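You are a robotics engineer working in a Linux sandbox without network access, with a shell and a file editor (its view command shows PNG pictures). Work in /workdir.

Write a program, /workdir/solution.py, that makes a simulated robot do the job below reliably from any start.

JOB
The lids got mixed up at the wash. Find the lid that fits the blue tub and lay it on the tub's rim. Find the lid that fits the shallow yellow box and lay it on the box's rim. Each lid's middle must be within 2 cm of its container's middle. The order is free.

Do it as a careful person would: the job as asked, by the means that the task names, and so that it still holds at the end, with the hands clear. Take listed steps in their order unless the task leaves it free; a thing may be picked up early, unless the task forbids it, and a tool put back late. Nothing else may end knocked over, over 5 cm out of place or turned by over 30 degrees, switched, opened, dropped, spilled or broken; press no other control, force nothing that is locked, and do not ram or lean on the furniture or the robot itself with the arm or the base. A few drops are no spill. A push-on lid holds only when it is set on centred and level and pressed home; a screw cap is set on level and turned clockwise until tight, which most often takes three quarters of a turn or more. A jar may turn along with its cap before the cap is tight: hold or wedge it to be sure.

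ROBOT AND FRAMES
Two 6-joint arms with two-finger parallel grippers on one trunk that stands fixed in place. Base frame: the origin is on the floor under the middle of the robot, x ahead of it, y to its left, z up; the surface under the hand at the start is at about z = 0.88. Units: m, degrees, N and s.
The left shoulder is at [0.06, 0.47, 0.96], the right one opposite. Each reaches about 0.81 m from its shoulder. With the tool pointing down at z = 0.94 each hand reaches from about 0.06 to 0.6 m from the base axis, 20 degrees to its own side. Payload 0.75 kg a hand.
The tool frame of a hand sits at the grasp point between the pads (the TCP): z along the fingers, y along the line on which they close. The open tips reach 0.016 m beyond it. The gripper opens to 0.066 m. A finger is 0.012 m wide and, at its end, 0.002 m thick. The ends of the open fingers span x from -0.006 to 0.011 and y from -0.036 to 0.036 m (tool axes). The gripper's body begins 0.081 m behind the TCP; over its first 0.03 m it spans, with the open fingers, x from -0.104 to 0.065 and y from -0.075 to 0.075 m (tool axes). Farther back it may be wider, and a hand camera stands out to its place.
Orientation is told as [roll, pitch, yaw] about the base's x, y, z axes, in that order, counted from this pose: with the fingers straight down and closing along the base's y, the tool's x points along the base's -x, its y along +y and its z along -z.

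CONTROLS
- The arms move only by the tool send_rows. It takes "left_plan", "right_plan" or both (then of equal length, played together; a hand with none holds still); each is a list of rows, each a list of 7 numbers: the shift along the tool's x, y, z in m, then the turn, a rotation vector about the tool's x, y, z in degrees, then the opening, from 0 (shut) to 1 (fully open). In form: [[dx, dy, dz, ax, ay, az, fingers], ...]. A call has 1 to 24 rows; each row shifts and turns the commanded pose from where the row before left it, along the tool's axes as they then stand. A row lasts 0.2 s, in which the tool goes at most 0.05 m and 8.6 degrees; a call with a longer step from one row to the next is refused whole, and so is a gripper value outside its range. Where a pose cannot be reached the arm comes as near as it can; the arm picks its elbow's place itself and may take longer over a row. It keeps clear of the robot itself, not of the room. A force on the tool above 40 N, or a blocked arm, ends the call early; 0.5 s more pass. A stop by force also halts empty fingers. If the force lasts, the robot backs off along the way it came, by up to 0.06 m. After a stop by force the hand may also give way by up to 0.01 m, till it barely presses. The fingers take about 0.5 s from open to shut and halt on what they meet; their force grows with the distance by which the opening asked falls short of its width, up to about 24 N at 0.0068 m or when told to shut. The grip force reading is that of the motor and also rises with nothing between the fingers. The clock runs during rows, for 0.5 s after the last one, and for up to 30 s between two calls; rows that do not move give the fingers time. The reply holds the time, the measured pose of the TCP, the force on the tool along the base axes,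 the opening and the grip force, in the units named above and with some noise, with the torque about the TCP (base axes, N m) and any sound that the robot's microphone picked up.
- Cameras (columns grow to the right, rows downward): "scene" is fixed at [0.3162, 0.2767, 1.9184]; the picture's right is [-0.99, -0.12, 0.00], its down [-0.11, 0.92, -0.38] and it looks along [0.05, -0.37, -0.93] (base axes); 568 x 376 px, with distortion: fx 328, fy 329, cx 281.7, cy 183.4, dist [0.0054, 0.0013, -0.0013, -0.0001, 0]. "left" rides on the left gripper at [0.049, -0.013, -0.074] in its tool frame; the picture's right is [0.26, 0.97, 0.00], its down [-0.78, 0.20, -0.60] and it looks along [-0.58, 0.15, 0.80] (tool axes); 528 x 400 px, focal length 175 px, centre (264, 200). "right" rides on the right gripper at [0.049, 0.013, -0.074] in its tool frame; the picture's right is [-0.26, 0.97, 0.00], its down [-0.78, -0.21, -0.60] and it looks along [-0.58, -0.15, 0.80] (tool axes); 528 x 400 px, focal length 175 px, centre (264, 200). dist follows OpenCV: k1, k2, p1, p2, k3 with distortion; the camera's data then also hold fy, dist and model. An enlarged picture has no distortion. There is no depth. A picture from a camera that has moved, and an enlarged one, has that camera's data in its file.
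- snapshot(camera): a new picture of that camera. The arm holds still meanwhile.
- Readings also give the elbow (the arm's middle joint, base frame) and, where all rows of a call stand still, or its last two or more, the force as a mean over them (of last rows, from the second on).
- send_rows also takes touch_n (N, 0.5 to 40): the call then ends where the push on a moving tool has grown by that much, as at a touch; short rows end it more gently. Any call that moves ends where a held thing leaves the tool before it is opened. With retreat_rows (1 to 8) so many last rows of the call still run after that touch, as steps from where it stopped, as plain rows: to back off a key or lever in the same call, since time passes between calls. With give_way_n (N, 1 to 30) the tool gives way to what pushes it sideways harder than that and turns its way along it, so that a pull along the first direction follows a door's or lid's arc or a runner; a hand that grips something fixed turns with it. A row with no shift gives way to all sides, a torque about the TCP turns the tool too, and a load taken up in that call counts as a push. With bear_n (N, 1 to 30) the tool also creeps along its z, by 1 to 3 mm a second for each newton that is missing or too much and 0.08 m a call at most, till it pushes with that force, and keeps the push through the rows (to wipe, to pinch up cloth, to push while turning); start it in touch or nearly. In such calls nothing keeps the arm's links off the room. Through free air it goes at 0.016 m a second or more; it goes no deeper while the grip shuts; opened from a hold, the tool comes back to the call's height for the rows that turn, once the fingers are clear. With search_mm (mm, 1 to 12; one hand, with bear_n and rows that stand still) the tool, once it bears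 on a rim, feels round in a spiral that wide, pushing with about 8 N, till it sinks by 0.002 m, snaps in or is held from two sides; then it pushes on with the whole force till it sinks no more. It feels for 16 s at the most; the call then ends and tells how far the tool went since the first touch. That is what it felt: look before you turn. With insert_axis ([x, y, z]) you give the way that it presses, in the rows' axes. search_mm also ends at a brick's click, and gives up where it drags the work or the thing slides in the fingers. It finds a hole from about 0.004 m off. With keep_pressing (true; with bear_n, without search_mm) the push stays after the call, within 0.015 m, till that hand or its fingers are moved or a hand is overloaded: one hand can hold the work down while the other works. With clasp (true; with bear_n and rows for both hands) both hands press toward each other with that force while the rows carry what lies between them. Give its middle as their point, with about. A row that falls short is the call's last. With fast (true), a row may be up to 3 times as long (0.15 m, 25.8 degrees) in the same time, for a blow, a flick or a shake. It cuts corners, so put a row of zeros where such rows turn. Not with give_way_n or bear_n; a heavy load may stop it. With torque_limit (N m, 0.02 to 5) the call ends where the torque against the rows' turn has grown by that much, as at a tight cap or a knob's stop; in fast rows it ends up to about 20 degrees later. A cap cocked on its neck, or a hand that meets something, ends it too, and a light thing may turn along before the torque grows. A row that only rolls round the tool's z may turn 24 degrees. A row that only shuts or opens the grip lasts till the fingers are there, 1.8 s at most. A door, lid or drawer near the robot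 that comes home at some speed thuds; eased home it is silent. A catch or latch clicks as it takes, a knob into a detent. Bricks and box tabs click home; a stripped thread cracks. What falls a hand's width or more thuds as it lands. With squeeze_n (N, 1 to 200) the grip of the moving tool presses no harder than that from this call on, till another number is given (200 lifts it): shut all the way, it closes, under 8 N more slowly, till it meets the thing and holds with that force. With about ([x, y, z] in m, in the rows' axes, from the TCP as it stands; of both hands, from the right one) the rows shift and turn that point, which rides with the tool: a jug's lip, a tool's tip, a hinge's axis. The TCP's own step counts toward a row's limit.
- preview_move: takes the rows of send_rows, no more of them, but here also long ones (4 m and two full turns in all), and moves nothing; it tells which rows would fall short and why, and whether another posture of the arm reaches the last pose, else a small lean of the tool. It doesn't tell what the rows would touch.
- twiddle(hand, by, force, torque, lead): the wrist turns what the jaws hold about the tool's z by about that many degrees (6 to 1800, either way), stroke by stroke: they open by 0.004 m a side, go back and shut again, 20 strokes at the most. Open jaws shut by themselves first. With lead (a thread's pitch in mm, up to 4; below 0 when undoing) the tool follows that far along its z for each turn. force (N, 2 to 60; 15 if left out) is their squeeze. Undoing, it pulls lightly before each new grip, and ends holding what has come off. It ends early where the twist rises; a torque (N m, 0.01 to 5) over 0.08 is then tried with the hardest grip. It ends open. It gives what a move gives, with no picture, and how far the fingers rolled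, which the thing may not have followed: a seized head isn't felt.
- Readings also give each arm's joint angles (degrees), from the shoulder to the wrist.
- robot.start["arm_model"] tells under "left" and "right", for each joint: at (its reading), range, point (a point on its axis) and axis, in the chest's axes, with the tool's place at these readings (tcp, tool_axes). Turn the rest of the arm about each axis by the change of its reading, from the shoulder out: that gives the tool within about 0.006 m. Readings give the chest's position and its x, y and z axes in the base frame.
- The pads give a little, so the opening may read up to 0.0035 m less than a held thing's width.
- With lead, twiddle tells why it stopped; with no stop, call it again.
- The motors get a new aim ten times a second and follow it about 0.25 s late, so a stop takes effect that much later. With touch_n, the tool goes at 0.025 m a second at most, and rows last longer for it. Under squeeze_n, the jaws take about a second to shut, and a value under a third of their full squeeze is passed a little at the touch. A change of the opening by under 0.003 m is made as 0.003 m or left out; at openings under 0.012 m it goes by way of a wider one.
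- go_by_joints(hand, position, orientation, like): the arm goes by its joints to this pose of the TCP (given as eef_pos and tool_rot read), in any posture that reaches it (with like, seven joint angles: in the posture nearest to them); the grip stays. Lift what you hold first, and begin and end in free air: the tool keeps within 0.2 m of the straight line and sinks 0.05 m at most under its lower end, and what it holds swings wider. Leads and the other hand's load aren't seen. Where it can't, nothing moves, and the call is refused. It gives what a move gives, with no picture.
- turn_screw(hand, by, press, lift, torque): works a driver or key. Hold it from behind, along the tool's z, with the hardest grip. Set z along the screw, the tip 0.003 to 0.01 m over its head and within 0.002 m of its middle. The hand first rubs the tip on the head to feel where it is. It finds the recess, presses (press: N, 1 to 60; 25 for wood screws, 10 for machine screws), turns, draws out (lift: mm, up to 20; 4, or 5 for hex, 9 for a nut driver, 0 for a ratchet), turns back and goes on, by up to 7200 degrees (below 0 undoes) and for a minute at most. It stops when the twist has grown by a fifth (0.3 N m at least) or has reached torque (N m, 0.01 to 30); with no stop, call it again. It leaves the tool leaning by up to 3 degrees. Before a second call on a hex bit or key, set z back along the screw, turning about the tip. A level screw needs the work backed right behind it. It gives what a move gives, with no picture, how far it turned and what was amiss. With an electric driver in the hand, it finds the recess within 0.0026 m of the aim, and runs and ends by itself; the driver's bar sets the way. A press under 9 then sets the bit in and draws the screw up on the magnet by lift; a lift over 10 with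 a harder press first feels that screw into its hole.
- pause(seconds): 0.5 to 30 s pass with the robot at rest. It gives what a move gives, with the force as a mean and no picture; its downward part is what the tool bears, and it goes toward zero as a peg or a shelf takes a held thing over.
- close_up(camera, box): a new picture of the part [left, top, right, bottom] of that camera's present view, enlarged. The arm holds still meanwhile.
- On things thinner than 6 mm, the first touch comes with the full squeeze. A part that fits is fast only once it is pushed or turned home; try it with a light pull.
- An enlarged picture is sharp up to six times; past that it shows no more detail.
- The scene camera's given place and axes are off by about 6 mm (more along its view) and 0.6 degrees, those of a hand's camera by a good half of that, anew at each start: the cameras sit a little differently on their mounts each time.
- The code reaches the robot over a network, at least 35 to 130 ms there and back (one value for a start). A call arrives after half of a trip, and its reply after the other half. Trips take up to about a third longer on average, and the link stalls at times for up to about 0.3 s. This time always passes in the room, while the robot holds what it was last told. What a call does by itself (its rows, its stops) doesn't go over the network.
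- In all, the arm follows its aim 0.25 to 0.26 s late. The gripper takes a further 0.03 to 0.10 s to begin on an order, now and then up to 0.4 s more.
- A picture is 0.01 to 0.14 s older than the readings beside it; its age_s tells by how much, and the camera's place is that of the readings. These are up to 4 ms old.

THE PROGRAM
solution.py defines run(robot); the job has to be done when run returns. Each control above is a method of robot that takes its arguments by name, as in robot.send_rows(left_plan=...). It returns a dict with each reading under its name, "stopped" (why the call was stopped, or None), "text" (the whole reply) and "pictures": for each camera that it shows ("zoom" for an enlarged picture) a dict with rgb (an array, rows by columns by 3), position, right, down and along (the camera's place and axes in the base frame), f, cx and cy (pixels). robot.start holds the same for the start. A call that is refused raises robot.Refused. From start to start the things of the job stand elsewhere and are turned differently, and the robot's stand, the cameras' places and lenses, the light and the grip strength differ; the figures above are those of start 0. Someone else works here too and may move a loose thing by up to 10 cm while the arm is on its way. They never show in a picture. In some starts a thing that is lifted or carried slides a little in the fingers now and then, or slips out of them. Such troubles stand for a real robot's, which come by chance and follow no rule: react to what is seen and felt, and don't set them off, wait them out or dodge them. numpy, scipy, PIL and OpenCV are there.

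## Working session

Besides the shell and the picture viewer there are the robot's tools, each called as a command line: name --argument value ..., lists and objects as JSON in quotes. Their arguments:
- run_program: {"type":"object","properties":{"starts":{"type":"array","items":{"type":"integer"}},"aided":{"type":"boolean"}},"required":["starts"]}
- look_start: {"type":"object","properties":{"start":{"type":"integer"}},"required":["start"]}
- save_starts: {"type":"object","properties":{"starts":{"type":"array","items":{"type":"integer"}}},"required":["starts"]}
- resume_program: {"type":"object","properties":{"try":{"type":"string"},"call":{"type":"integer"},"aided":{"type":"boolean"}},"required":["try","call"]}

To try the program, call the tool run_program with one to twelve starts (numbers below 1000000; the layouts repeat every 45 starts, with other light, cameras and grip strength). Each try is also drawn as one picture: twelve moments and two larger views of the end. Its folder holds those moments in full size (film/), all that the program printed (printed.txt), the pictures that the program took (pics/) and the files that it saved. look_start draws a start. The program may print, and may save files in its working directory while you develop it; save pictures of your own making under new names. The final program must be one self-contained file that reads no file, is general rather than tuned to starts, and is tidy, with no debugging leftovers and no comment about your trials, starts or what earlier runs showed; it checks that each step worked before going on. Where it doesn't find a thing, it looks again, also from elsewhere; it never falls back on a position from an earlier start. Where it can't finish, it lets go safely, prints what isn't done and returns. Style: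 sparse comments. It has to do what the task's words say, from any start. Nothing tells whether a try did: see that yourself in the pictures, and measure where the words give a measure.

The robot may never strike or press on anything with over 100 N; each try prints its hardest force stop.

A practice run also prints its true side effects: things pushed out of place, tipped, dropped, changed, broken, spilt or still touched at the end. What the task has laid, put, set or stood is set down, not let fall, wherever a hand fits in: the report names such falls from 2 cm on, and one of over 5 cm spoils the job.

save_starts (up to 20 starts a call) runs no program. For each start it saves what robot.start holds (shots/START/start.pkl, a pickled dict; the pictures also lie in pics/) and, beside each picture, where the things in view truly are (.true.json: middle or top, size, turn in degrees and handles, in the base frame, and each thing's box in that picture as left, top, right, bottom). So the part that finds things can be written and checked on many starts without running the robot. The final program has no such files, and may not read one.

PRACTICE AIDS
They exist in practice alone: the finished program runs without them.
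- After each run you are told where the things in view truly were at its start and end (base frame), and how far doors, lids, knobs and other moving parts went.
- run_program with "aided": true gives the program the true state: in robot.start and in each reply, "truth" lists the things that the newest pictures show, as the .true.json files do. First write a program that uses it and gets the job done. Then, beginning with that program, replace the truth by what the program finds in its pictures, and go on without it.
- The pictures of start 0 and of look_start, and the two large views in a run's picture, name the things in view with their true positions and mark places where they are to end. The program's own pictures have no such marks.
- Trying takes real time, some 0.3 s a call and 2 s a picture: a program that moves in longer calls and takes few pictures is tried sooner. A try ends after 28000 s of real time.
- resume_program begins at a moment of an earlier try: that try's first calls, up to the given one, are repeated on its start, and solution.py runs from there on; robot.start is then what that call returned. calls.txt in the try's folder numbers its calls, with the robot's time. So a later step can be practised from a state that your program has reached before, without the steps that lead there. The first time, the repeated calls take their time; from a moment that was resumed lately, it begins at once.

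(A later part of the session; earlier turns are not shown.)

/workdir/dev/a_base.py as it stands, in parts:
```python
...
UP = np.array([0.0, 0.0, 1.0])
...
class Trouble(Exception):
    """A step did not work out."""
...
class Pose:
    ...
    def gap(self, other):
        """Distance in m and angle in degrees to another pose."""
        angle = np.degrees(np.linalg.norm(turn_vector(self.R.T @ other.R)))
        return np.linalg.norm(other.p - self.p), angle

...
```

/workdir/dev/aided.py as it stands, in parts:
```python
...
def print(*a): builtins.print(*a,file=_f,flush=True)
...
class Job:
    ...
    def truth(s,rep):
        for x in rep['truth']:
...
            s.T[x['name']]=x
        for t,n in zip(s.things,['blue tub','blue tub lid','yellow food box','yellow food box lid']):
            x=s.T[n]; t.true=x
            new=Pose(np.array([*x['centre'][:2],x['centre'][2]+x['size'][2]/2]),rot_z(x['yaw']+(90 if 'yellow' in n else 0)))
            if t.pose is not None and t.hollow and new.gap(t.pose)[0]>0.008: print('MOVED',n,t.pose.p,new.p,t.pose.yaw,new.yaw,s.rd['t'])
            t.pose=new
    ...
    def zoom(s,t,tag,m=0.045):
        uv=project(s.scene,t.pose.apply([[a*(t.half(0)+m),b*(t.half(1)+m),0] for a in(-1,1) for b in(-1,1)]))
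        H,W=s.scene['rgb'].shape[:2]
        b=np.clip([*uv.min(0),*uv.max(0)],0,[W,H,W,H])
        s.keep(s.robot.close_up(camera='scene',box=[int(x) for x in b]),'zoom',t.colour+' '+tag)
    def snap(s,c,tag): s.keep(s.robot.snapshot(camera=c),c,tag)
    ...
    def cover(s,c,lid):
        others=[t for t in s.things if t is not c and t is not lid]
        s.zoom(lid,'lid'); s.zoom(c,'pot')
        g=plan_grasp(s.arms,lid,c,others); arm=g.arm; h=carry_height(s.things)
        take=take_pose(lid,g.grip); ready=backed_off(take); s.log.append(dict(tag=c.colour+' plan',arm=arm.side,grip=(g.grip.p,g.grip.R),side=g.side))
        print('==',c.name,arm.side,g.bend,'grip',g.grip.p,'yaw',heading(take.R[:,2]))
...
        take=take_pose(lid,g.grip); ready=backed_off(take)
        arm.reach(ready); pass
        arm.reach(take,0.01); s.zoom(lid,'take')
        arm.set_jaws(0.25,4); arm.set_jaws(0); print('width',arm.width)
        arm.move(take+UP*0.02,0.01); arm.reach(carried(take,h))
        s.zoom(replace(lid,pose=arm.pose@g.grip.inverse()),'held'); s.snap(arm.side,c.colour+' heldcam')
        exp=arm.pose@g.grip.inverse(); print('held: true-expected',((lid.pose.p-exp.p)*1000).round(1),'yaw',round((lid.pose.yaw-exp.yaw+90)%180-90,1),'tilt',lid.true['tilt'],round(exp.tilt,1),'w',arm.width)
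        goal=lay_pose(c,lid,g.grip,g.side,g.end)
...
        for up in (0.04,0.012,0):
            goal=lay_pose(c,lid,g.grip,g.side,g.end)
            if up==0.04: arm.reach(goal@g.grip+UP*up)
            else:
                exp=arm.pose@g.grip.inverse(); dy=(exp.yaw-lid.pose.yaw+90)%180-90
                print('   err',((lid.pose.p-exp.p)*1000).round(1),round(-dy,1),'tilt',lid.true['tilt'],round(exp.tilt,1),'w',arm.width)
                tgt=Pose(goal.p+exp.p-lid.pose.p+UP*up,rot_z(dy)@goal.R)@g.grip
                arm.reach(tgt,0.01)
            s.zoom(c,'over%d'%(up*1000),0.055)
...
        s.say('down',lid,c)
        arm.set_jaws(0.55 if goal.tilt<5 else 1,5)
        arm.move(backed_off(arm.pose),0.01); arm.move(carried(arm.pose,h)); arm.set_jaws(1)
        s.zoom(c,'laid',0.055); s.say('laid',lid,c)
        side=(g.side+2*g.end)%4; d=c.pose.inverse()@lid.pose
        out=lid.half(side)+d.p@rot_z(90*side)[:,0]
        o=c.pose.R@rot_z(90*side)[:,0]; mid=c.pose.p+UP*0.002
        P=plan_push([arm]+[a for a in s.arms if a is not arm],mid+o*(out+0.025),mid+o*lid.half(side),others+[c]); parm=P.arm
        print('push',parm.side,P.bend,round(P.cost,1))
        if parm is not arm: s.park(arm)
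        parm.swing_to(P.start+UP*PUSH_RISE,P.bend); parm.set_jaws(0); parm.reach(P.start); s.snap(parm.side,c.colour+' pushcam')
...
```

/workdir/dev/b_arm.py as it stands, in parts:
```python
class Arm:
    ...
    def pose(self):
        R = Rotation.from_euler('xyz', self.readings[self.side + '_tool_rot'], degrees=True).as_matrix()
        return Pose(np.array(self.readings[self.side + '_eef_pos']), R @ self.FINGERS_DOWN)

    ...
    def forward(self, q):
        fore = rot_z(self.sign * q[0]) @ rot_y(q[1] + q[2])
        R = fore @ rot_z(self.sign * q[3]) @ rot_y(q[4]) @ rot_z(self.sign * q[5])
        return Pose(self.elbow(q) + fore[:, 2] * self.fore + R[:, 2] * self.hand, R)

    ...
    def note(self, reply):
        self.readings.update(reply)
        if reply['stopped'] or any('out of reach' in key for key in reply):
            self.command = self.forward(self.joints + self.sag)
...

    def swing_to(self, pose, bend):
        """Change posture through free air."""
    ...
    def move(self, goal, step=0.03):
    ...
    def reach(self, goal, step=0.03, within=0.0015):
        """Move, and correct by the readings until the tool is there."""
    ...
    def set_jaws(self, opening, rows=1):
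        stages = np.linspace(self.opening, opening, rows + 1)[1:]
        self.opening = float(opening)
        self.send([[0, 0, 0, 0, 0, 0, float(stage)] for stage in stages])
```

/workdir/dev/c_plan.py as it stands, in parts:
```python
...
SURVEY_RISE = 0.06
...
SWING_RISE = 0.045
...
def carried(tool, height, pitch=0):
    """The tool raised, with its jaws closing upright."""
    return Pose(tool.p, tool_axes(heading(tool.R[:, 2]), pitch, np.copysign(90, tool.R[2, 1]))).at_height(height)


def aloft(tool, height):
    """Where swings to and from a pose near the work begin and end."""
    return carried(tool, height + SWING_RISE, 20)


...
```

```bash
cd /workdir; python - <<'E'
p='dev/b_arm.py'; s=open(p).read()
s=s.replace('''        if reply['stopped'] or any('out of reach' in key for key in reply):
            self.command = self.forward(self.joints + self.sag)
            raise Trouble(f"the {self.side} arm stopped: {reply['stopped'] or 'out of reach'}")
''','''        if reply['stopped'] or any('out of reach' in key for key in reply):
            self.command = self.forward(self.joints + self.sag)
        if reply['stopped']:
            raise Trouble(f"the {self.side} arm stopped: {reply['stopped']}")
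''')
open(p,'w').write(s)
p='dev/aided.py'; s=open(p).read()
s=s.replace("arm.swing_to(carried(ready,h+SWING_RISE),g.bend)","arm.swing_to(aloft(ready,h),g.bend)")
s=s.replace("arm.move(carried(arm.pose,h+SWING_RISE)); arm.set_jaws(1)","arm.move(carried(arm.pose,h)); arm.set_jaws(1)")
s=s.replace("for x in rep['truth']: s.T[x['name']]=x","""for x in rep['truth']:
            o=s.T.get(x['name'])
            if o is not None and 'tub lid' not in x['name'] and 'box lid' not in x['name'] and np.linalg.norm(np.subtract(o['centre'],x['centre']))>0.006: print('CHANGED',x['name'],o['centre'],x['centre'],s.rd['t'])
            s.T[x['name']]=x""")
s=s.replace("arm.reach(ready+UP*SURVEY_RISE); s.snap(arm.side,c.colour+' survey')","p0=lid.pose; arm.reach(ready+UP*SURVEY_RISE); s.snap(arm.side,c.colour+' survey')\n        if p0.gap(lid.pose)[0]>0.004: print('LIDMOVED',p0.p,lid.pose.p)")
s=s.replace("s.snap(arm.side,c.colour+' ready')","pass").replace("s.snap(arm.side,c.colour+' take')","s.zoom(lid,'take')")
s=s.replace("arm.reach(carried(goal@g.grip,h)); s.zoom(c,'high',0.08)","arm.reach(carried(goal@g.grip,h)); s.zoom(c,'high',0.08); s.snap(arm.side,c.colour+' highcam')")
s=s.replace("if up==0.012: s.snap(arm.side,c.colour+' overcam')","if up==0.04: s.snap(arm.side,c.colour+' overcam')")
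open(p,'w').write(s)
E
cat dev/a_base.py dev/b_arm.py dev/c_plan.py dev/aided.py > solution.py; python -c "import ast;ast.parse(open('solution.py').read())"
```

```text
(no output)
```

run_program --starts '[0,5,6,7,8,9,13,15,16,17,18,48]' --aided true

```text
start 0: the program crashed; ended at 161 s after 113 calls; force stops 0; side effects: none; picture: runs/010_start0/film.png
truly, at the start (base frame, m): blue tub lid middle [0.42, 0.27, 1.009], turned -180.0 degrees; blue tub middle [0.395, 0.11, 0.908], turned -160.0 degrees; yellow food box lid middle [0.48, -0.4, 1.009], turned 90.0 degrees; yellow food box middle [0.56, -0.17, 1.006], turned 180.0 degrees; sugar pot middle [0.42, 0.27, 0.942], turned 90.0 degrees; mixing bowl middle [0.56, -0.17, 0.935], turned 90.0 degrees; measuring cup middle [0.48, -0.4, 0.943], turned 90.0 degrees; calculator equals key middle [0.62, 0.137, 0.899], slid to -0.0 (shut 0.0, open 0.002); calculator divide key middle [0.625, 0.16, 0.899], slid to -0.0 (shut 0.0, open 0.002); calculator zero key middle [0.63, 0.184, 0.899], slid to -0.0 (shut 0.0, open 0.002); calculator plus key middle [0.643, 0.132, 0.899], slid to -0.0 (shut 0.0, open 0.002); mug middle [0.617, 0.266, 0.936], turned -85.0 degrees; calculator three key middle [0.648, 0.156, 0.899], slid to -0.0 (shut 0.0, open 0.002)
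truly, at the end (base frame, m): blue tub lid middle [0.397, 0.108, 0.936], turned -161.0 degrees; blue tub middle [0.395, 0.11, 0.908], turned -160.0 degrees; yellow food box lid middle [0.479, -0.4, 1.009], turned 91.0 degrees; yellow food box middle [0.56, -0.17, 1.006], turned 180.0 degrees; sugar pot middle [0.42, 0.27, 0.942], turned 90.0 degrees; mixing bowl middle [0.56, -0.17, 0.935], turned 90.0 degrees; calculator equals key middle [0.62, 0.137, 0.899], slid to -0.0 (shut 0.0, open 0.002); calculator divide key middle [0.625, 0.16, 0.899], slid to -0.0 (shut 0.0, open 0.002); calculator plus key middle [0.643, 0.132, 0.899], slid to -0.0 (shut 0.0, open 0.002); calculator zero key middle [0.63, 0.184, 0.899], slid to -0.0 (shut 0.0, open 0.002); calculator three key middle [0.648, 0.156, 0.899], slid to -0.0 (shut 0.0, open 0.002); calculator minus key middle [0.666, 0.127, 0.899], slid to -0.0 (shut 0.0, open 0.002); calculator two key middle [0.653, 0.179, 0.899], slid to -0.0 (shut 0.0, open 0.002); calculator six key middle [0.671, 0.151, 0.899], slid to -0.0 (shut 0.0, open 0.002); mug middle [0.617, 0.266, 0.936], turned -85.0 degrees; calculator times key middle [0.689, 0.122, 0.899], slid to -0.0 (shut 0.0, open 0.002)
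truly, parts that move: calculator equals key slides from 0 (shut) to 2 (open) mm: -0 at the start, -0 to -0 on the way, -0 at the end; calculator divide key slides from 0 (shut) to 2 (open) mm: -0 at the start, -0 to -0 on the way, -0 at the end; calculator zero key slides from 0 (shut) to 2 (open) mm: -0 at the start, -0 to -0 on the way, -0 at the end; calculator plus key slides from 0 (shut) to 2 (open) mm: -0 at the start, -0 to -0 on the way, -0 at the end; calculator three key slides from 0 (shut) to 2 (open) mm: -0 at the start, -0 to -0 on the way, -0 at the end; calculator one key slides from 0 (shut) to 2 (open) mm: -0 at the start, -0 to -0 on the way, -0 at the end; calculator two key slides from 0 (shut) to 2 (open) mm: -0 at the start, -0 to -0 on the way, -0 at the end; calculator four key slides from 0 (shut) to 2 (open) mm: -0 at the start, -0 to -0 on the way, -0 at the end
Traceback (most recent call last):
  File "solution.py", line 545, in run
    j.cover(*j.things[:2]); j.cover(*j.things[2:])
                            ~~~~~~~^^^^^^^^^^^^^^^
  File "solution.py", line 515, in cover
    arm.reach(tgt,0.01)
    ~~~~~~~~~^^^^^^^^^^
  File "solution.py", line 249, in reach
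    raise Trouble(f'the {self.side} hand does not get to its goal')
<run_path>.Trouble: the right hand does not get to its goal

start 5: the program ran to its end; ended at 128 s after 120 calls; force stops 0; side effects: none; picture: runs/010_start5/film.png
truly, at the start (base frame, m): blue tub lid middle [0.42, 0.17, 1.009], turned -180.0 degrees; blue tub middle [0.41, -0.062, 0.908], turned 90.0 degrees; yellow food box lid middle [0.48, -0.5, 1.009], turned 90.0 degrees; yellow food box middle [0.56, -0.27, 1.006], turned 180.0 degrees; mixing bowl middle [0.56, -0.27, 0.935], turned 90.0 degrees; sugar pot middle [0.42, 0.17, 0.942], turned 90.0 degrees; measuring cup middle [0.48, -0.5, 0.943], turned 90.0 degrees; mug middle [0.617, 0.166, 0.936], turned -85.0 degrees; top counter drawer middle [0.543, 0.399, 0.744], slid to 0.0 (shut 0.0, open 0.46)
truly, at the end (base frame, m): blue tub lid middle [0.411, -0.065, 0.936], turned -91.0 degrees; blue tub middle [0.41, -0.062, 0.908], turned 90.0 degrees; yellow food box lid middle [0.559, -0.273, 1.022], turned 179.0 degrees; yellow food box middle [0.56, -0.27, 1.006], turned 180.0 degrees; sugar pot lid middle [0.36, -0.7, 0.915], turned 90.0 degrees; measuring cup middle [0.48, -0.5, 0.943], turned 90.0 degrees
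truly, parts that move: top counter drawer slides from 0 (shut) to 460 (open) mm: 0 at the start, 0 to 0 on the way, 0 at the end; calculator zero key slides from 0 (shut) to 2 (open) mm: -0 at the start, -0 to -0 on the way, -0 at the end; calculator divide key slides from 0 (shut) to 2 (open) mm: -0 at the start, -0 to -0 on the way, -0 at the end; calculator one key slides from 0 (shut) to 2 (open) mm: -0 at the start, -0 to -0 on the way, -0 at the end; calculator equals key slides from 0 (shut) to 2 (open) mm: -0 at the start, -0 to -0 on the way, -0 at the end; calculator two key slides from 0 (shut) to 2 (open) mm: -0 at the start, -0 to -0 on the way, -0 at the end; calculator three key slides from 0 (shut) to 2 (open) mm: -0 at the start, -0 to -0 on the way, -0 at the end; calculator four key slides from 0 (shut) to 2 (open) mm: -0 at the start, -0 to -0 on the way, -0 at the end

start 6: the program ran to its end; ended at 131 s after 125 calls; force stops 0; side effects: none; picture: runs/010_start6/film.png
truly, at the start (base frame, m): blue tub lid middle [0.47, 0.22, 1.009], turned -180.0 degrees; blue tub middle [0.459, 0.029, 0.908], turned -152.0 degrees; yellow food box lid middle [0.53, -0.45, 1.009], turned 90.0 degrees; yellow food box middle [0.61, -0.22, 1.006], turned 180.0 degrees; sugar pot middle [0.47, 0.22, 0.942], turned 90.0 degrees; measuring cup middle [0.53, -0.45, 0.943], turned 90.0 degrees; mixing bowl middle [0.61, -0.22, 0.935], turned 90.0 degrees
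truly, at the end (base frame, m): blue tub lid middle [0.461, 0.029, 0.936], turned -153.0 degrees; blue tub middle [0.459, 0.029, 0.908], turned -152.0 degrees; yellow food box lid middle [0.611, -0.222, 1.022], turned 179.0 degrees; yellow food box middle [0.611, -0.221, 1.006], turned 180.0 degrees; sugar pot lid middle [0.47, -0.608, 0.915], turned 90.0 degrees; measuring cup middle [0.53, -0.45, 0.943], turned 90.0 degrees
truly, parts that move: calculator clear key slides from 0 (shut) to 2 (open) mm: -0 at the start, -0 to -0 on the way, -0 at the end; calculator zero key slides from 0 (shut) to 2 (open) mm: -0 at the start, -0 to -0 on the way, -0 at the end; calculator divide key slides from 0 (shut) to 2 (open) mm: -0 at the start, -0 to -0 on the way, -0 at the end; calculator equals key slides from 0 (shut) to 2 (open) mm: -0 at the start, -0 to -0 on the way, -0 at the end; calculator one key slides from 0 (shut) to 2 (open) mm: -0 at the start, -0 to -0 on the way, -0 at the end; calculator two key slides from 0 (shut) to 2 (open) mm: -0 at the start, -0 to -0 on the way, -0 at the end; calculator three key slides from 0 (shut) to 2 (open) mm: -0 at the start, -0 to -0 on the way, -0 at the end; calculator plus key slides from 0 (shut) to 2 (open) mm: -0 at the start, -0 to -0 on the way, -0 at the end

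start 7: the program ran to its end; ended at 115 s after 121 calls; force stops 0; side effects: none; picture: runs/010_start7/film.png
truly, at the start (base frame, m): blue tub lid middle [0.42, 0.17, 1.009], turned -180.0 degrees; blue tub middle [0.431, -0.044, 0.908], turned 129.0 degrees; yellow food box lid middle [0.48, -0.5, 1.009], turned 90.0 degrees; yellow food box middle [0.56, -0.27, 1.006], turned 180.0 degrees; sugar pot middle [0.42, 0.17, 0.942], turned 90.0 degrees; mixing bowl middle [0.56, -0.27, 0.935], turned 90.0 degrees; measuring cup middle [0.48, -0.5, 0.943], turned 90.0 degrees; mug middle [0.617, 0.166, 0.936], turned -85.0 degrees; top counter drawer middle [0.543, 0.399, 0.744], slid to 0.0 (shut 0.0, open 0.46)
truly, at the end (base frame, m): blue tub lid middle [0.43, -0.045, 0.936], turned 129.0 degrees; blue tub middle [0.431, -0.044, 0.908], turned 129.0 degrees; yellow food box lid middle [0.559, -0.266, 1.022], turned -180.0 degrees; yellow food box middle [0.56, -0.27, 1.006], turned -180.0 degrees; sugar pot lid middle [0.42, -0.633, 0.915], turned 90.0 degrees; measuring cup middle [0.48, -0.5, 0.943], turned 90.0 degrees
truly, parts that move: top counter drawer slides from 0 (shut) to 460 (open) mm: 0 at the start, 0 to 0 on the way, 0 at the end; calculator zero key slides from 0 (shut) to 2 (open) mm: -0 at the start, -0 to -0 on the way, -0 at the end; calculator divide key slides from 0 (shut) to 2 (open) mm: -0 at the start, -0 to -0 on the way, -0 at the end; calculator clear key slides from 0 (shut) to 2 (open) mm: -0 at the start, -0 to -0 on the way, -0 at the end; calculator equals key slides from 0 (shut) to 2 (open) mm: -0 at the start, -0 to -0 on the way, -0 at the end; calculator two key slides from 0 (shut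) to 2 (open) mm: -0 at the start, -0 to -0 on the way, -0 at the end; calculator three key slides from 0 (shut) to 2 (open) mm: -0 at the start, -0 to -0 on the way, -0 at the end; calculator one key slides from 0 (shut) to 2 (open) mm: -0 at the start, -0 to -0 on the way, -0 at the end

start 8: the program ran to its end; ended at 133 s after 128 calls; force stops 0; side effects: none; picture: runs/010_start8/film.png
truly, at the start (base frame, m): blue tub lid middle [0.42, 0.22, 1.009], turned -180.0 degrees; blue tub middle [0.432, -0.025, 0.908], turned 80.0 degrees; yellow food box lid middle [0.48, -0.45, 1.009], turned 90.0 degrees; yellow food box middle [0.56, -0.22, 1.006], turned 180.0 degrees; sugar pot middle [0.42, 0.22, 0.942], turned 90.0 degrees; mixing bowl middle [0.56, -0.22, 0.935], turned 90.0 degrees; calculator equals key middle [0.62, 0.087, 0.899], slid to -0.0 (shut 0.0, open 0.002); calculator divide key middle [0.625, 0.11, 0.899], slid to -0.0 (shut 0.0, open 0.002); mug middle [0.617, 0.216, 0.936], turned -85.0 degrees; calculator zero key middle [0.63, 0.134, 0.899], slid to -0.0 (shut 0.0, open 0.002); calculator plus key middle [0.643, 0.082, 0.899], slid to -0.0 (shut 0.0, open 0.002); calculator clear key middle [0.635, 0.157, 0.899], slid to -0.0 (shut 0.0, open 0.002); calculator three key middle [0.648, 0.106, 0.899], slid to -0.0 (shut 0.0, open 0.002); calculator two key middle [0.653, 0.129, 0.899], slid to -0.0 (shut 0.0, open 0.002); calculator minus key middle [0.666, 0.077, 0.899], slid to -0.0 (shut 0.0, open 0.002); calculator one key middle [0.658, 0.152, 0.899], slid to -0.0 (shut 0.0, open 0.002)
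truly, at the end (base frame, m): blue tub lid middle [0.433, -0.025, 0.936], turned -100.0 degrees; blue tub middle [0.434, -0.025, 0.908], turned 80.0 degrees; yellow food box lid middle [0.561, -0.216, 1.022], turned -180.0 degrees; yellow food box middle [0.56, -0.22, 1.006], turned 180.0 degrees; sugar pot lid middle [0.371, -0.65, 0.915], turned 90.0 degrees; measuring cup middle [0.48, -0.45, 0.943], turned 90.0 degrees
truly, parts that move: calculator equals key slides from 0 (shut) to 2 (open) mm: -0 at the start, -0 to -0 on the way, -0 at the end; calculator divide key slides from 0 (shut) to 2 (open) mm: -0 at the start, -0 to -0 on the way, -0 at the end; calculator zero key slides from 0 (shut) to 2 (open) mm: -0 at the start, -0 to -0 on the way, -0 at the end; calculator plus key slides from 0 (shut) to 2 (open) mm: -0 at the start, -0 to -0 on the way, -0 at the end; calculator clear key slides from 0 (shut) to 2 (open) mm: -0 at the start, -0 to -0 on the way, -0 at the end; calculator three key slides from 0 (shut) to 2 (open) mm: -0 at the start, -0 to -0 on the way, -0 at the end; calculator two key slides from 0 (shut) to 2 (open) mm: -0 at the start, -0 to -0 on the way, -0 at the end; calculator minus key slides from 0 (shut) to 2 (open) mm: -0 at the start, -0 to -0 on the way, -0 at the end

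start 9: the program ran to its end; ended at 109 s after 112 calls; force stops 0; side effects: none; picture: runs/010_start9/film.png
truly, at the start (base frame, m): blue tub lid middle [0.42, 0.27, 1.009], turned -180.0 degrees; blue tub middle [0.406, 0.038, 0.908], turned 173.0 degrees; yellow food box lid middle [0.48, -0.4, 1.009], turned 90.0 degrees; yellow food box middle [0.56, -0.17, 1.006], turned 180.0 degrees; sugar pot middle [0.42, 0.27, 0.942], turned 90.0 degrees; mixing bowl middle [0.56, -0.17, 0.935], turned 90.0 degrees; measuring cup middle [0.48, -0.4, 0.943], turned 90.0 degrees; calculator equals key middle [0.62, 0.137, 0.899], slid to -0.0 (shut 0.0, open 0.002); calculator divide key middle [0.625, 0.16, 0.899], slid to -0.0 (shut 0.0, open 0.002); calculator zero key middle [0.63, 0.184, 0.899], slid to -0.0 (shut 0.0, open 0.002); calculator plus key middle [0.643, 0.132, 0.899], slid to -0.0 (shut 0.0, open 0.002); mug middle [0.617, 0.266, 0.936], turned -85.0 degrees; sugar pot lid middle [0.42, -0.537, 0.915], turned 90.0 degrees; calculator three key middle [0.648, 0.156, 0.899], slid to -0.0 (shut 0.0, open 0.002)
truly, at the end (base frame, m): blue tub lid middle [0.408, 0.041, 0.936], turned 173.0 degrees; blue tub middle [0.406, 0.038, 0.908], turned 173.0 degrees; yellow food box lid middle [0.561, -0.17, 1.022], turned -180.0 degrees; yellow food box middle [0.56, -0.17, 1.006], turned -180.0 degrees; sugar pot lid middle [0.42, -0.537, 0.915], turned 90.0 degrees; measuring cup middle [0.48, -0.4, 0.943], turned 90.0 degrees
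truly, parts that move: calculator equals key slides from 0 (shut) to 2 (open) mm: -0 at the start, -0 to -0 on the way, -0 at the end; calculator divide key slides from 0 (shut) to 2 (open) mm: -0 at the start, -0 to -0 on the way, -0 at the end; calculator zero key slides from 0 (shut) to 2 (open) mm: -0 at the start, -0 to -0 on the way, -0 at the end; calculator plus key slides from 0 (shut) to 2 (open) mm: -0 at the start, -0 to -0 on the way, -0 at the end; calculator three key slides from 0 (shut) to 2 (open) mm: -0 at the start, -0 to -0 on the way, -0 at the end; calculator clear key slides from 0 (shut) to 2 (open) mm: -0 at the start, -0 to -0 on the way, -0 at the end; calculator one key slides from 0 (shut) to 2 (open) mm: -0 at the start, -0 to -0 on the way, -0 at the end; calculator two key slides from 0 (shut) to 2 (open) mm: -0 at the start, -0 to -0 on the way, -0 at the end

start 13: the program ran to its end; ended at 121 s after 118 calls; force stops 0; side effects: none; picture: runs/010_start13/film.png
truly, at the start (base frame, m): blue tub lid middle [0.47, 0.17, 1.009], turned -180.0 degrees; blue tub middle [0.417, -0.031, 0.908], turned -57.0 degrees; yellow food box lid middle [0.53, -0.5, 1.009], turned 90.0 degrees; yellow food box middle [0.61, -0.27, 1.006], turned -180.0 degrees; sugar pot middle [0.47, 0.17, 0.942], turned 90.0 degrees; mixing bowl middle [0.61, -0.27, 0.935], turned 90.0 degrees; measuring cup middle [0.53, -0.5, 0.943], turned 90.0 degrees; top counter drawer middle [0.593, 0.399, 0.744], slid to 0.0 (shut 0.0, open 0.46); mug middle [0.667, 0.167, 0.936], turned -85.0 degrees
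truly, at the end (base frame, m): blue tub lid middle [0.416, -0.034, 0.936], turned 123.0 degrees; blue tub middle [0.417, -0.031, 0.908], turned -57.0 degrees; yellow food box lid middle [0.611, -0.271, 1.022], turned 179.0 degrees; yellow food box middle [0.61, -0.27, 1.006], turned -180.0 degrees; sugar pot lid middle [0.409, -0.7, 0.915], turned 90.0 degrees; measuring cup middle [0.53, -0.5, 0.943], turned 90.0 degrees
truly, parts that move: top counter drawer slides from 0 (shut) to 460 (open) mm: 0 at the start, 0 to 0 on the way, 0 at the end; calculator zero key slides from 0 (shut) to 2 (open) mm: -0 at the start, -0 to -0 on the way, -0 at the end; calculator clear key slides from 0 (shut) to 2 (open) mm: -0 at the start, -0 to -0 on the way, -0 at the end; calculator divide key slides from 0 (shut) to 2 (open) mm: -0 at the start, -0 to -0 on the way, -0 at the end; calculator equals key slides from 0 (shut) to 2 (open) mm: -0 at the start, -0 to -0 on the way, -0 at the end; calculator two key slides from 0 (shut) to 2 (open) mm: -0 at the start, -0 to -0 on the way, -0 at the end; calculator one key slides from 0 (shut) to 2 (open) mm: -0 at the start, -0 to -0 on the way, -0 at the end; calculator three key slides from 0 (shut) to 2 (open) mm: -0 at the start, -0 to -0 on the way, -0 at the end

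start 15: the program ran to its end; ended at 115 s after 110 calls; force stops 0; side effects: none; picture: runs/010_start15/film.png
truly, at the start (base frame, m): blue tub lid middle [0.42, 0.27, 1.009], turned -180.0 degrees; blue tub middle [0.393, 0.026, 0.908], turned -161.0 degrees; yellow food box lid middle [0.48, -0.4, 1.009], turned 90.0 degrees; yellow food box middle [0.56, -0.17, 1.006], turned -180.0 degrees; sugar pot middle [0.42, 0.27, 0.942], turned 90.0 degrees; mixing bowl middle [0.56, -0.17, 0.935], turned 90.0 degrees; measuring cup middle [0.48, -0.4, 0.943], turned 90.0 degrees; calculator equals key middle [0.62, 0.137, 0.899], slid to -0.0 (shut 0.0, open 0.002); calculator divide key middle [0.625, 0.161, 0.899], slid to -0.0 (shut 0.0, open 0.002); calculator zero key middle [0.63, 0.184, 0.899], slid to -0.0 (shut 0.0, open 0.002); calculator plus key middle [0.643, 0.132, 0.899], slid to -0.0 (shut 0.0, open 0.002); mug middle [0.617, 0.267, 0.936], turned -85.0 degrees; calculator three key middle [0.648, 0.156, 0.899], slid to -0.0 (shut 0.0, open 0.002); calculator clear key middle [0.635, 0.208, 0.899], slid to -0.0 (shut 0.0, open 0.002)
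truly, at the end (base frame, m): blue tub lid middle [0.392, 0.023, 0.936], turned -162.0 degrees; blue tub middle [0.393, 0.026, 0.908], turned -161.0 degrees; yellow food box lid middle [0.562, -0.169, 1.022], turned 180.0 degrees; yellow food box middle [0.56, -0.17, 1.006], turned -180.0 degrees; sugar pot lid middle [0.385, -0.6, 0.915], turned 90.0 degrees; measuring cup middle [0.48, -0.4, 0.943], turned 90.0 degrees
truly, parts that move: calculator equals key slides from 0 (shut) to 2 (open) mm: -0 at the start, -0 to -0 on the way, -0 at the end; calculator divide key slides from 0 (shut) to 2 (open) mm: -0 at the start, -0 to -0 on the way, -0 at the end; calculator zero key slides from 0 (shut) to 2 (open) mm: -0 at the start, -0 to -0 on the way, -0 at the end; calculator plus key slides from 0 (shut) to 2 (open) mm: -0 at the start, -0 to -0 on the way, -0 at the end; calculator three key slides from 0 (shut) to 2 (open) mm: -0 at the start, -0 to -0 on the way, -0 at the end; calculator clear key slides from 0 (shut) to 2 (open) mm: -0 at the start, -0 to -0 on the way, -0 at the end; calculator one key slides from 0 (shut) to 2 (open) mm: -0 at the start, -0 to -0 on the way, -0 at the end; calculator two key slides from 0 (shut) to 2 (open) mm: -0 at the start, -0 to -0 on the way, -0 at the end

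start 16: the program ran to its end; ended at 127 s after 120 calls; force stops 0; side effects: none; picture: runs/010_start16/film.png
truly, at the start (base frame, m): blue tub lid middle [0.42, 0.27, 1.009], turned -180.0 degrees; blue tub middle [0.365, 0.019, 0.908], turned -5.0 degrees; yellow food box lid middle [0.48, -0.4, 1.009], turned 90.0 degrees; yellow food box middle [0.56, -0.17, 1.006], turned 180.0 degrees; sugar pot middle [0.42, 0.27, 0.942], turned 90.0 degrees; measuring cup middle [0.48, -0.4, 0.943], turned 90.0 degrees; mixing bowl middle [0.56, -0.17, 0.935], turned 90.0 degrees; mug middle [0.617, 0.266, 0.936], turned -85.0 degrees; top counter drawer middle [0.543, 0.499, 0.744], slid to 0.0 (shut 0.0, open 0.46); calculator clear key middle [0.635, 0.207, 0.899], slid to -0.0 (shut 0.0, open 0.002); calculator zero key middle [0.63, 0.184, 0.899], slid to -0.0 (shut 0.0, open 0.002); calculator one key middle [0.658, 0.202, 0.899], slid to -0.0 (shut 0.0, open 0.002)
truly, at the end (base frame, m): blue tub lid middle [0.365, 0.022, 0.936], turned 176.0 degrees; blue tub middle [0.365, 0.019, 0.908], turned -5.0 degrees; yellow food box lid middle [0.56, -0.168, 1.022], turned -179.0 degrees; yellow food box middle [0.56, -0.17, 1.006], turned -180.0 degrees; sugar pot lid middle [0.39, -0.6, 0.915], turned 90.0 degrees; measuring cup middle [0.48, -0.4, 0.943], turned 90.0 degrees
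truly, parts that move: top counter drawer slides from 0 (shut) to 460 (open) mm: 0 at the start, 0 to 0 on the way, 0 at the end; calculator clear key slides from 0 (shut) to 2 (open) mm: -0 at the start, -0 to -0 on the way, -0 at the end; calculator zero key slides from 0 (shut) to 2 (open) mm: -0 at the start, -0 to -0 on the way, -0 at the end; calculator one key slides from 0 (shut) to 2 (open) mm: -0 at the start, -0 to -0 on the way, -0 at the end; calculator divide key slides from 0 (shut) to 2 (open) mm: -0 at the start, -0 to -0 on the way, -0 at the end; calculator equals key slides from 0 (shut) to 2 (open) mm: -0 at the start, -0 to -0 on the way, -0 at the end; calculator two key slides from 0 (shut) to 2 (open) mm: -0 at the start, -0 to -0 on the way, -0 at the end; calculator three key slides from 0 (shut) to 2 (open) mm: -0 at the start, -0 to -0 on the way, -0 at the end

start 17: the program ran to its end; ended at 121 s after 122 calls; force stops 0; side effects: none; picture: runs/010_start17/film.png
truly, at the start (base frame, m): blue tub lid middle [0.42, 0.22, 1.009], turned -180.0 degrees; blue tub middle [0.442, 0.059, 0.908], turned -164.0 degrees; yellow food box lid middle [0.48, -0.45, 1.009], turned 90.0 degrees; yellow food box middle [0.56, -0.22, 1.006], turned -180.0 degrees; sugar pot middle [0.42, 0.22, 0.942], turned 90.0 degrees; mixing bowl middle [0.56, -0.22, 0.935], turned 90.0 degrees; mug middle [0.617, 0.217, 0.936], turned -85.0 degrees; measuring cup middle [0.48, -0.45, 0.943], turned 90.0 degrees; top counter drawer middle [0.543, 0.449, 0.744], slid to 0.0 (shut 0.0, open 0.46)
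truly, at the end (base frame, m): blue tub lid middle [0.448, 0.06, 0.936], turned -164.0 degrees; blue tub middle [0.449, 0.061, 0.908], turned -164.0 degrees; yellow food box lid middle [0.56, -0.221, 1.022], turned -180.0 degrees; yellow food box middle [0.56, -0.22, 1.006], turned -180.0 degrees; sugar pot lid middle [0.472, -0.65, 0.915], turned 90.0 degrees; measuring cup middle [0.48, -0.45, 0.943], turned 90.0 degrees
truly, parts that move: top counter drawer slides from 0 (shut) to 460 (open) mm: 0 at the start, 0 to 0 on the way, 0 at the end; calculator zero key slides from 0 (shut) to 2 (open) mm: -0 at the start, -0 to -0 on the way, -0 at the end; calculator divide key slides from 0 (shut) to 2 (open) mm: -0 at the start, -0 to -0 on the way, -0 at the end; calculator equals key slides from 0 (shut) to 2 (open) mm: -0 at the start, -0 to -0 on the way, -0 at the end; calculator two key slides from 0 (shut) to 2 (open) mm: -0 at the start, -0 to -0 on the way, -0 at the end; calculator three key slides from 0 (shut) to 2 (open) mm: -0 at the start, -0 to -0 on the way, -0 at the end; calculator plus key slides from 0 (shut) to 2 (open) mm: -0 at the start, -0 to -0 on the way, -0 at the end; calculator five key slides from 0 (shut) to 2 (open) mm: -0 at the start, -0 to -0 on the way, -0 at the end

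start 18: the program ran to its end; ended at 122 s after 115 calls; force stops 0; side effects: none; picture: runs/010_start18/film.png
truly, at the start (base frame, m): blue tub lid middle [0.47, 0.17, 1.009], turned -180.0 degrees; blue tub middle [0.404, 0.024, 0.908], turned 117.0 degrees; yellow food box lid middle [0.53, -0.5, 1.009], turned 90.0 degrees; yellow food box middle [0.61, -0.27, 1.006], turned 180.0 degrees; sugar pot middle [0.47, 0.17, 0.942], turned 90.0 degrees; mixing bowl middle [0.61, -0.27, 0.935], turned 90.0 degrees; measuring cup middle [0.53, -0.5, 0.943], turned 90.0 degrees; top counter drawer middle [0.593, 0.399, 0.744], slid to 0.0 (shut 0.0, open 0.46); mug middle [0.667, 0.166, 0.936], turned -85.0 degrees
truly, at the end (base frame, m): blue tub lid middle [0.403, 0.023, 0.936], turned 115.0 degrees; blue tub middle [0.404, 0.024, 0.908], turned 117.0 degrees; yellow food box lid middle [0.61, -0.269, 1.022], turned -179.0 degrees; yellow food box middle [0.61, -0.27, 1.006], turned 180.0 degrees; sugar pot lid middle [0.407, -0.7, 0.915], turned 90.0 degrees; measuring cup middle [0.53, -0.5, 0.943], turned 90.0 degrees
truly, parts that move: top counter drawer slides from 0 (shut) to 460 (open) mm: 0 at the start, 0 to 0 on the way, 0 at the end; calculator zero key slides from 0 (shut) to 2 (open) mm: -0 at the start, -0 to -0 on the way, -0 at the end; calculator divide key slides from 0 (shut) to 2 (open) mm: -0 at the start, -0 to -0 on the way, -0 at the end; calculator equals key slides from 0 (shut) to 2 (open) mm: -0 at the start, -0 to -0 on the way, -0 at the end; calculator two key slides from 0 (shut) to 2 (open) mm: -0 at the start, -0 to -0 on the way, -0 at the end; calculator one key slides from 0 (shut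) to 2 (open) mm: -0 at the start, -0 to -0 on the way, -0 at the end; calculator three key slides from 0 (shut) to 2 (open) mm: -0 at the start, -0 to -0 on the way, -0 at the end; calculator plus key slides from 0 (shut) to 2 (open) mm: -0 at the start, -0 to -0 on the way, -0 at the end

start 48: the program ran to its end; ended at 116 s after 112 calls; force stops 0; side effects: none; picture: runs/010_start48/film.png
truly, at the start (base frame, m): blue tub lid middle [0.42, 0.22, 1.009], turned -180.0 degrees; blue tub middle [0.375, -0.017, 0.908], turned -74.0 degrees; yellow food box lid middle [0.48, -0.45, 1.009], turned 90.0 degrees; yellow food box middle [0.56, -0.22, 1.006], turned 180.0 degrees; sugar pot middle [0.42, 0.22, 0.942], turned 90.0 degrees; measuring cup middle [0.48, -0.45, 0.943], turned 90.0 degrees; mixing bowl middle [0.56, -0.22, 0.935], turned 90.0 degrees; calculator equals key middle [0.62, 0.087, 0.899], slid to -0.0 (shut 0.0, open 0.002); calculator divide key middle [0.625, 0.11, 0.899], slid to -0.0 (shut 0.0, open 0.002); mug middle [0.617, 0.216, 0.936], turned -85.0 degrees; calculator zero key middle [0.63, 0.134, 0.899], slid to -0.0 (shut 0.0, open 0.002); calculator plus key middle [0.643, 0.082, 0.899], slid to -0.0 (shut 0.0, open 0.002); calculator clear key middle [0.635, 0.157, 0.899], slid to -0.0 (shut 0.0, open 0.002); calculator three key middle [0.648, 0.106, 0.899], slid to -0.0 (shut 0.0, open 0.002)
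truly, at the end (base frame, m): blue tub lid middle [0.374, -0.018, 0.936], turned 106.0 degrees; blue tub middle [0.374, -0.015, 0.908], turned -74.0 degrees; yellow food box lid middle [0.559, -0.22, 1.022], turned -180.0 degrees; yellow food box middle [0.56, -0.22, 1.006], turned -180.0 degrees; sugar pot lid middle [0.42, -0.69, 0.915], turned 90.0 degrees; measuring cup middle [0.48, -0.45, 0.943], turned 90.0 degrees
truly, parts that move: calculator equals key slides from 0 (shut) to 2 (open) mm: -0 at the start, -0 to -0 on the way, -0 at the end; calculator divide key slides from 0 (shut) to 2 (open) mm: -0 at the start, -0 to -0 on the way, -0 at the end; calculator zero key slides from 0 (shut) to 2 (open) mm: -0 at the start, -0 to -0 on the way, -0 at the end; calculator plus key slides from 0 (shut) to 2 (open) mm: -0 at the start, -0 to -0 on the way, -0 at the end; calculator clear key slides from 0 (shut) to 2 (open) mm: -0 at the start, -0 to -0 on the way, -0 at the end; calculator three key slides from 0 (shut) to 2 (open) mm: -0 at the start, -0 to -0 on the way, -0 at the end; calculator two key slides from 0 (shut) to 2 (open) mm: -0 at the start, -0 to -0 on the way, -0 at the end; calculator one key slides from 0 (shut) to 2 (open) mm: -0 at the start, -0 to -0 on the way, -0 at the end
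```

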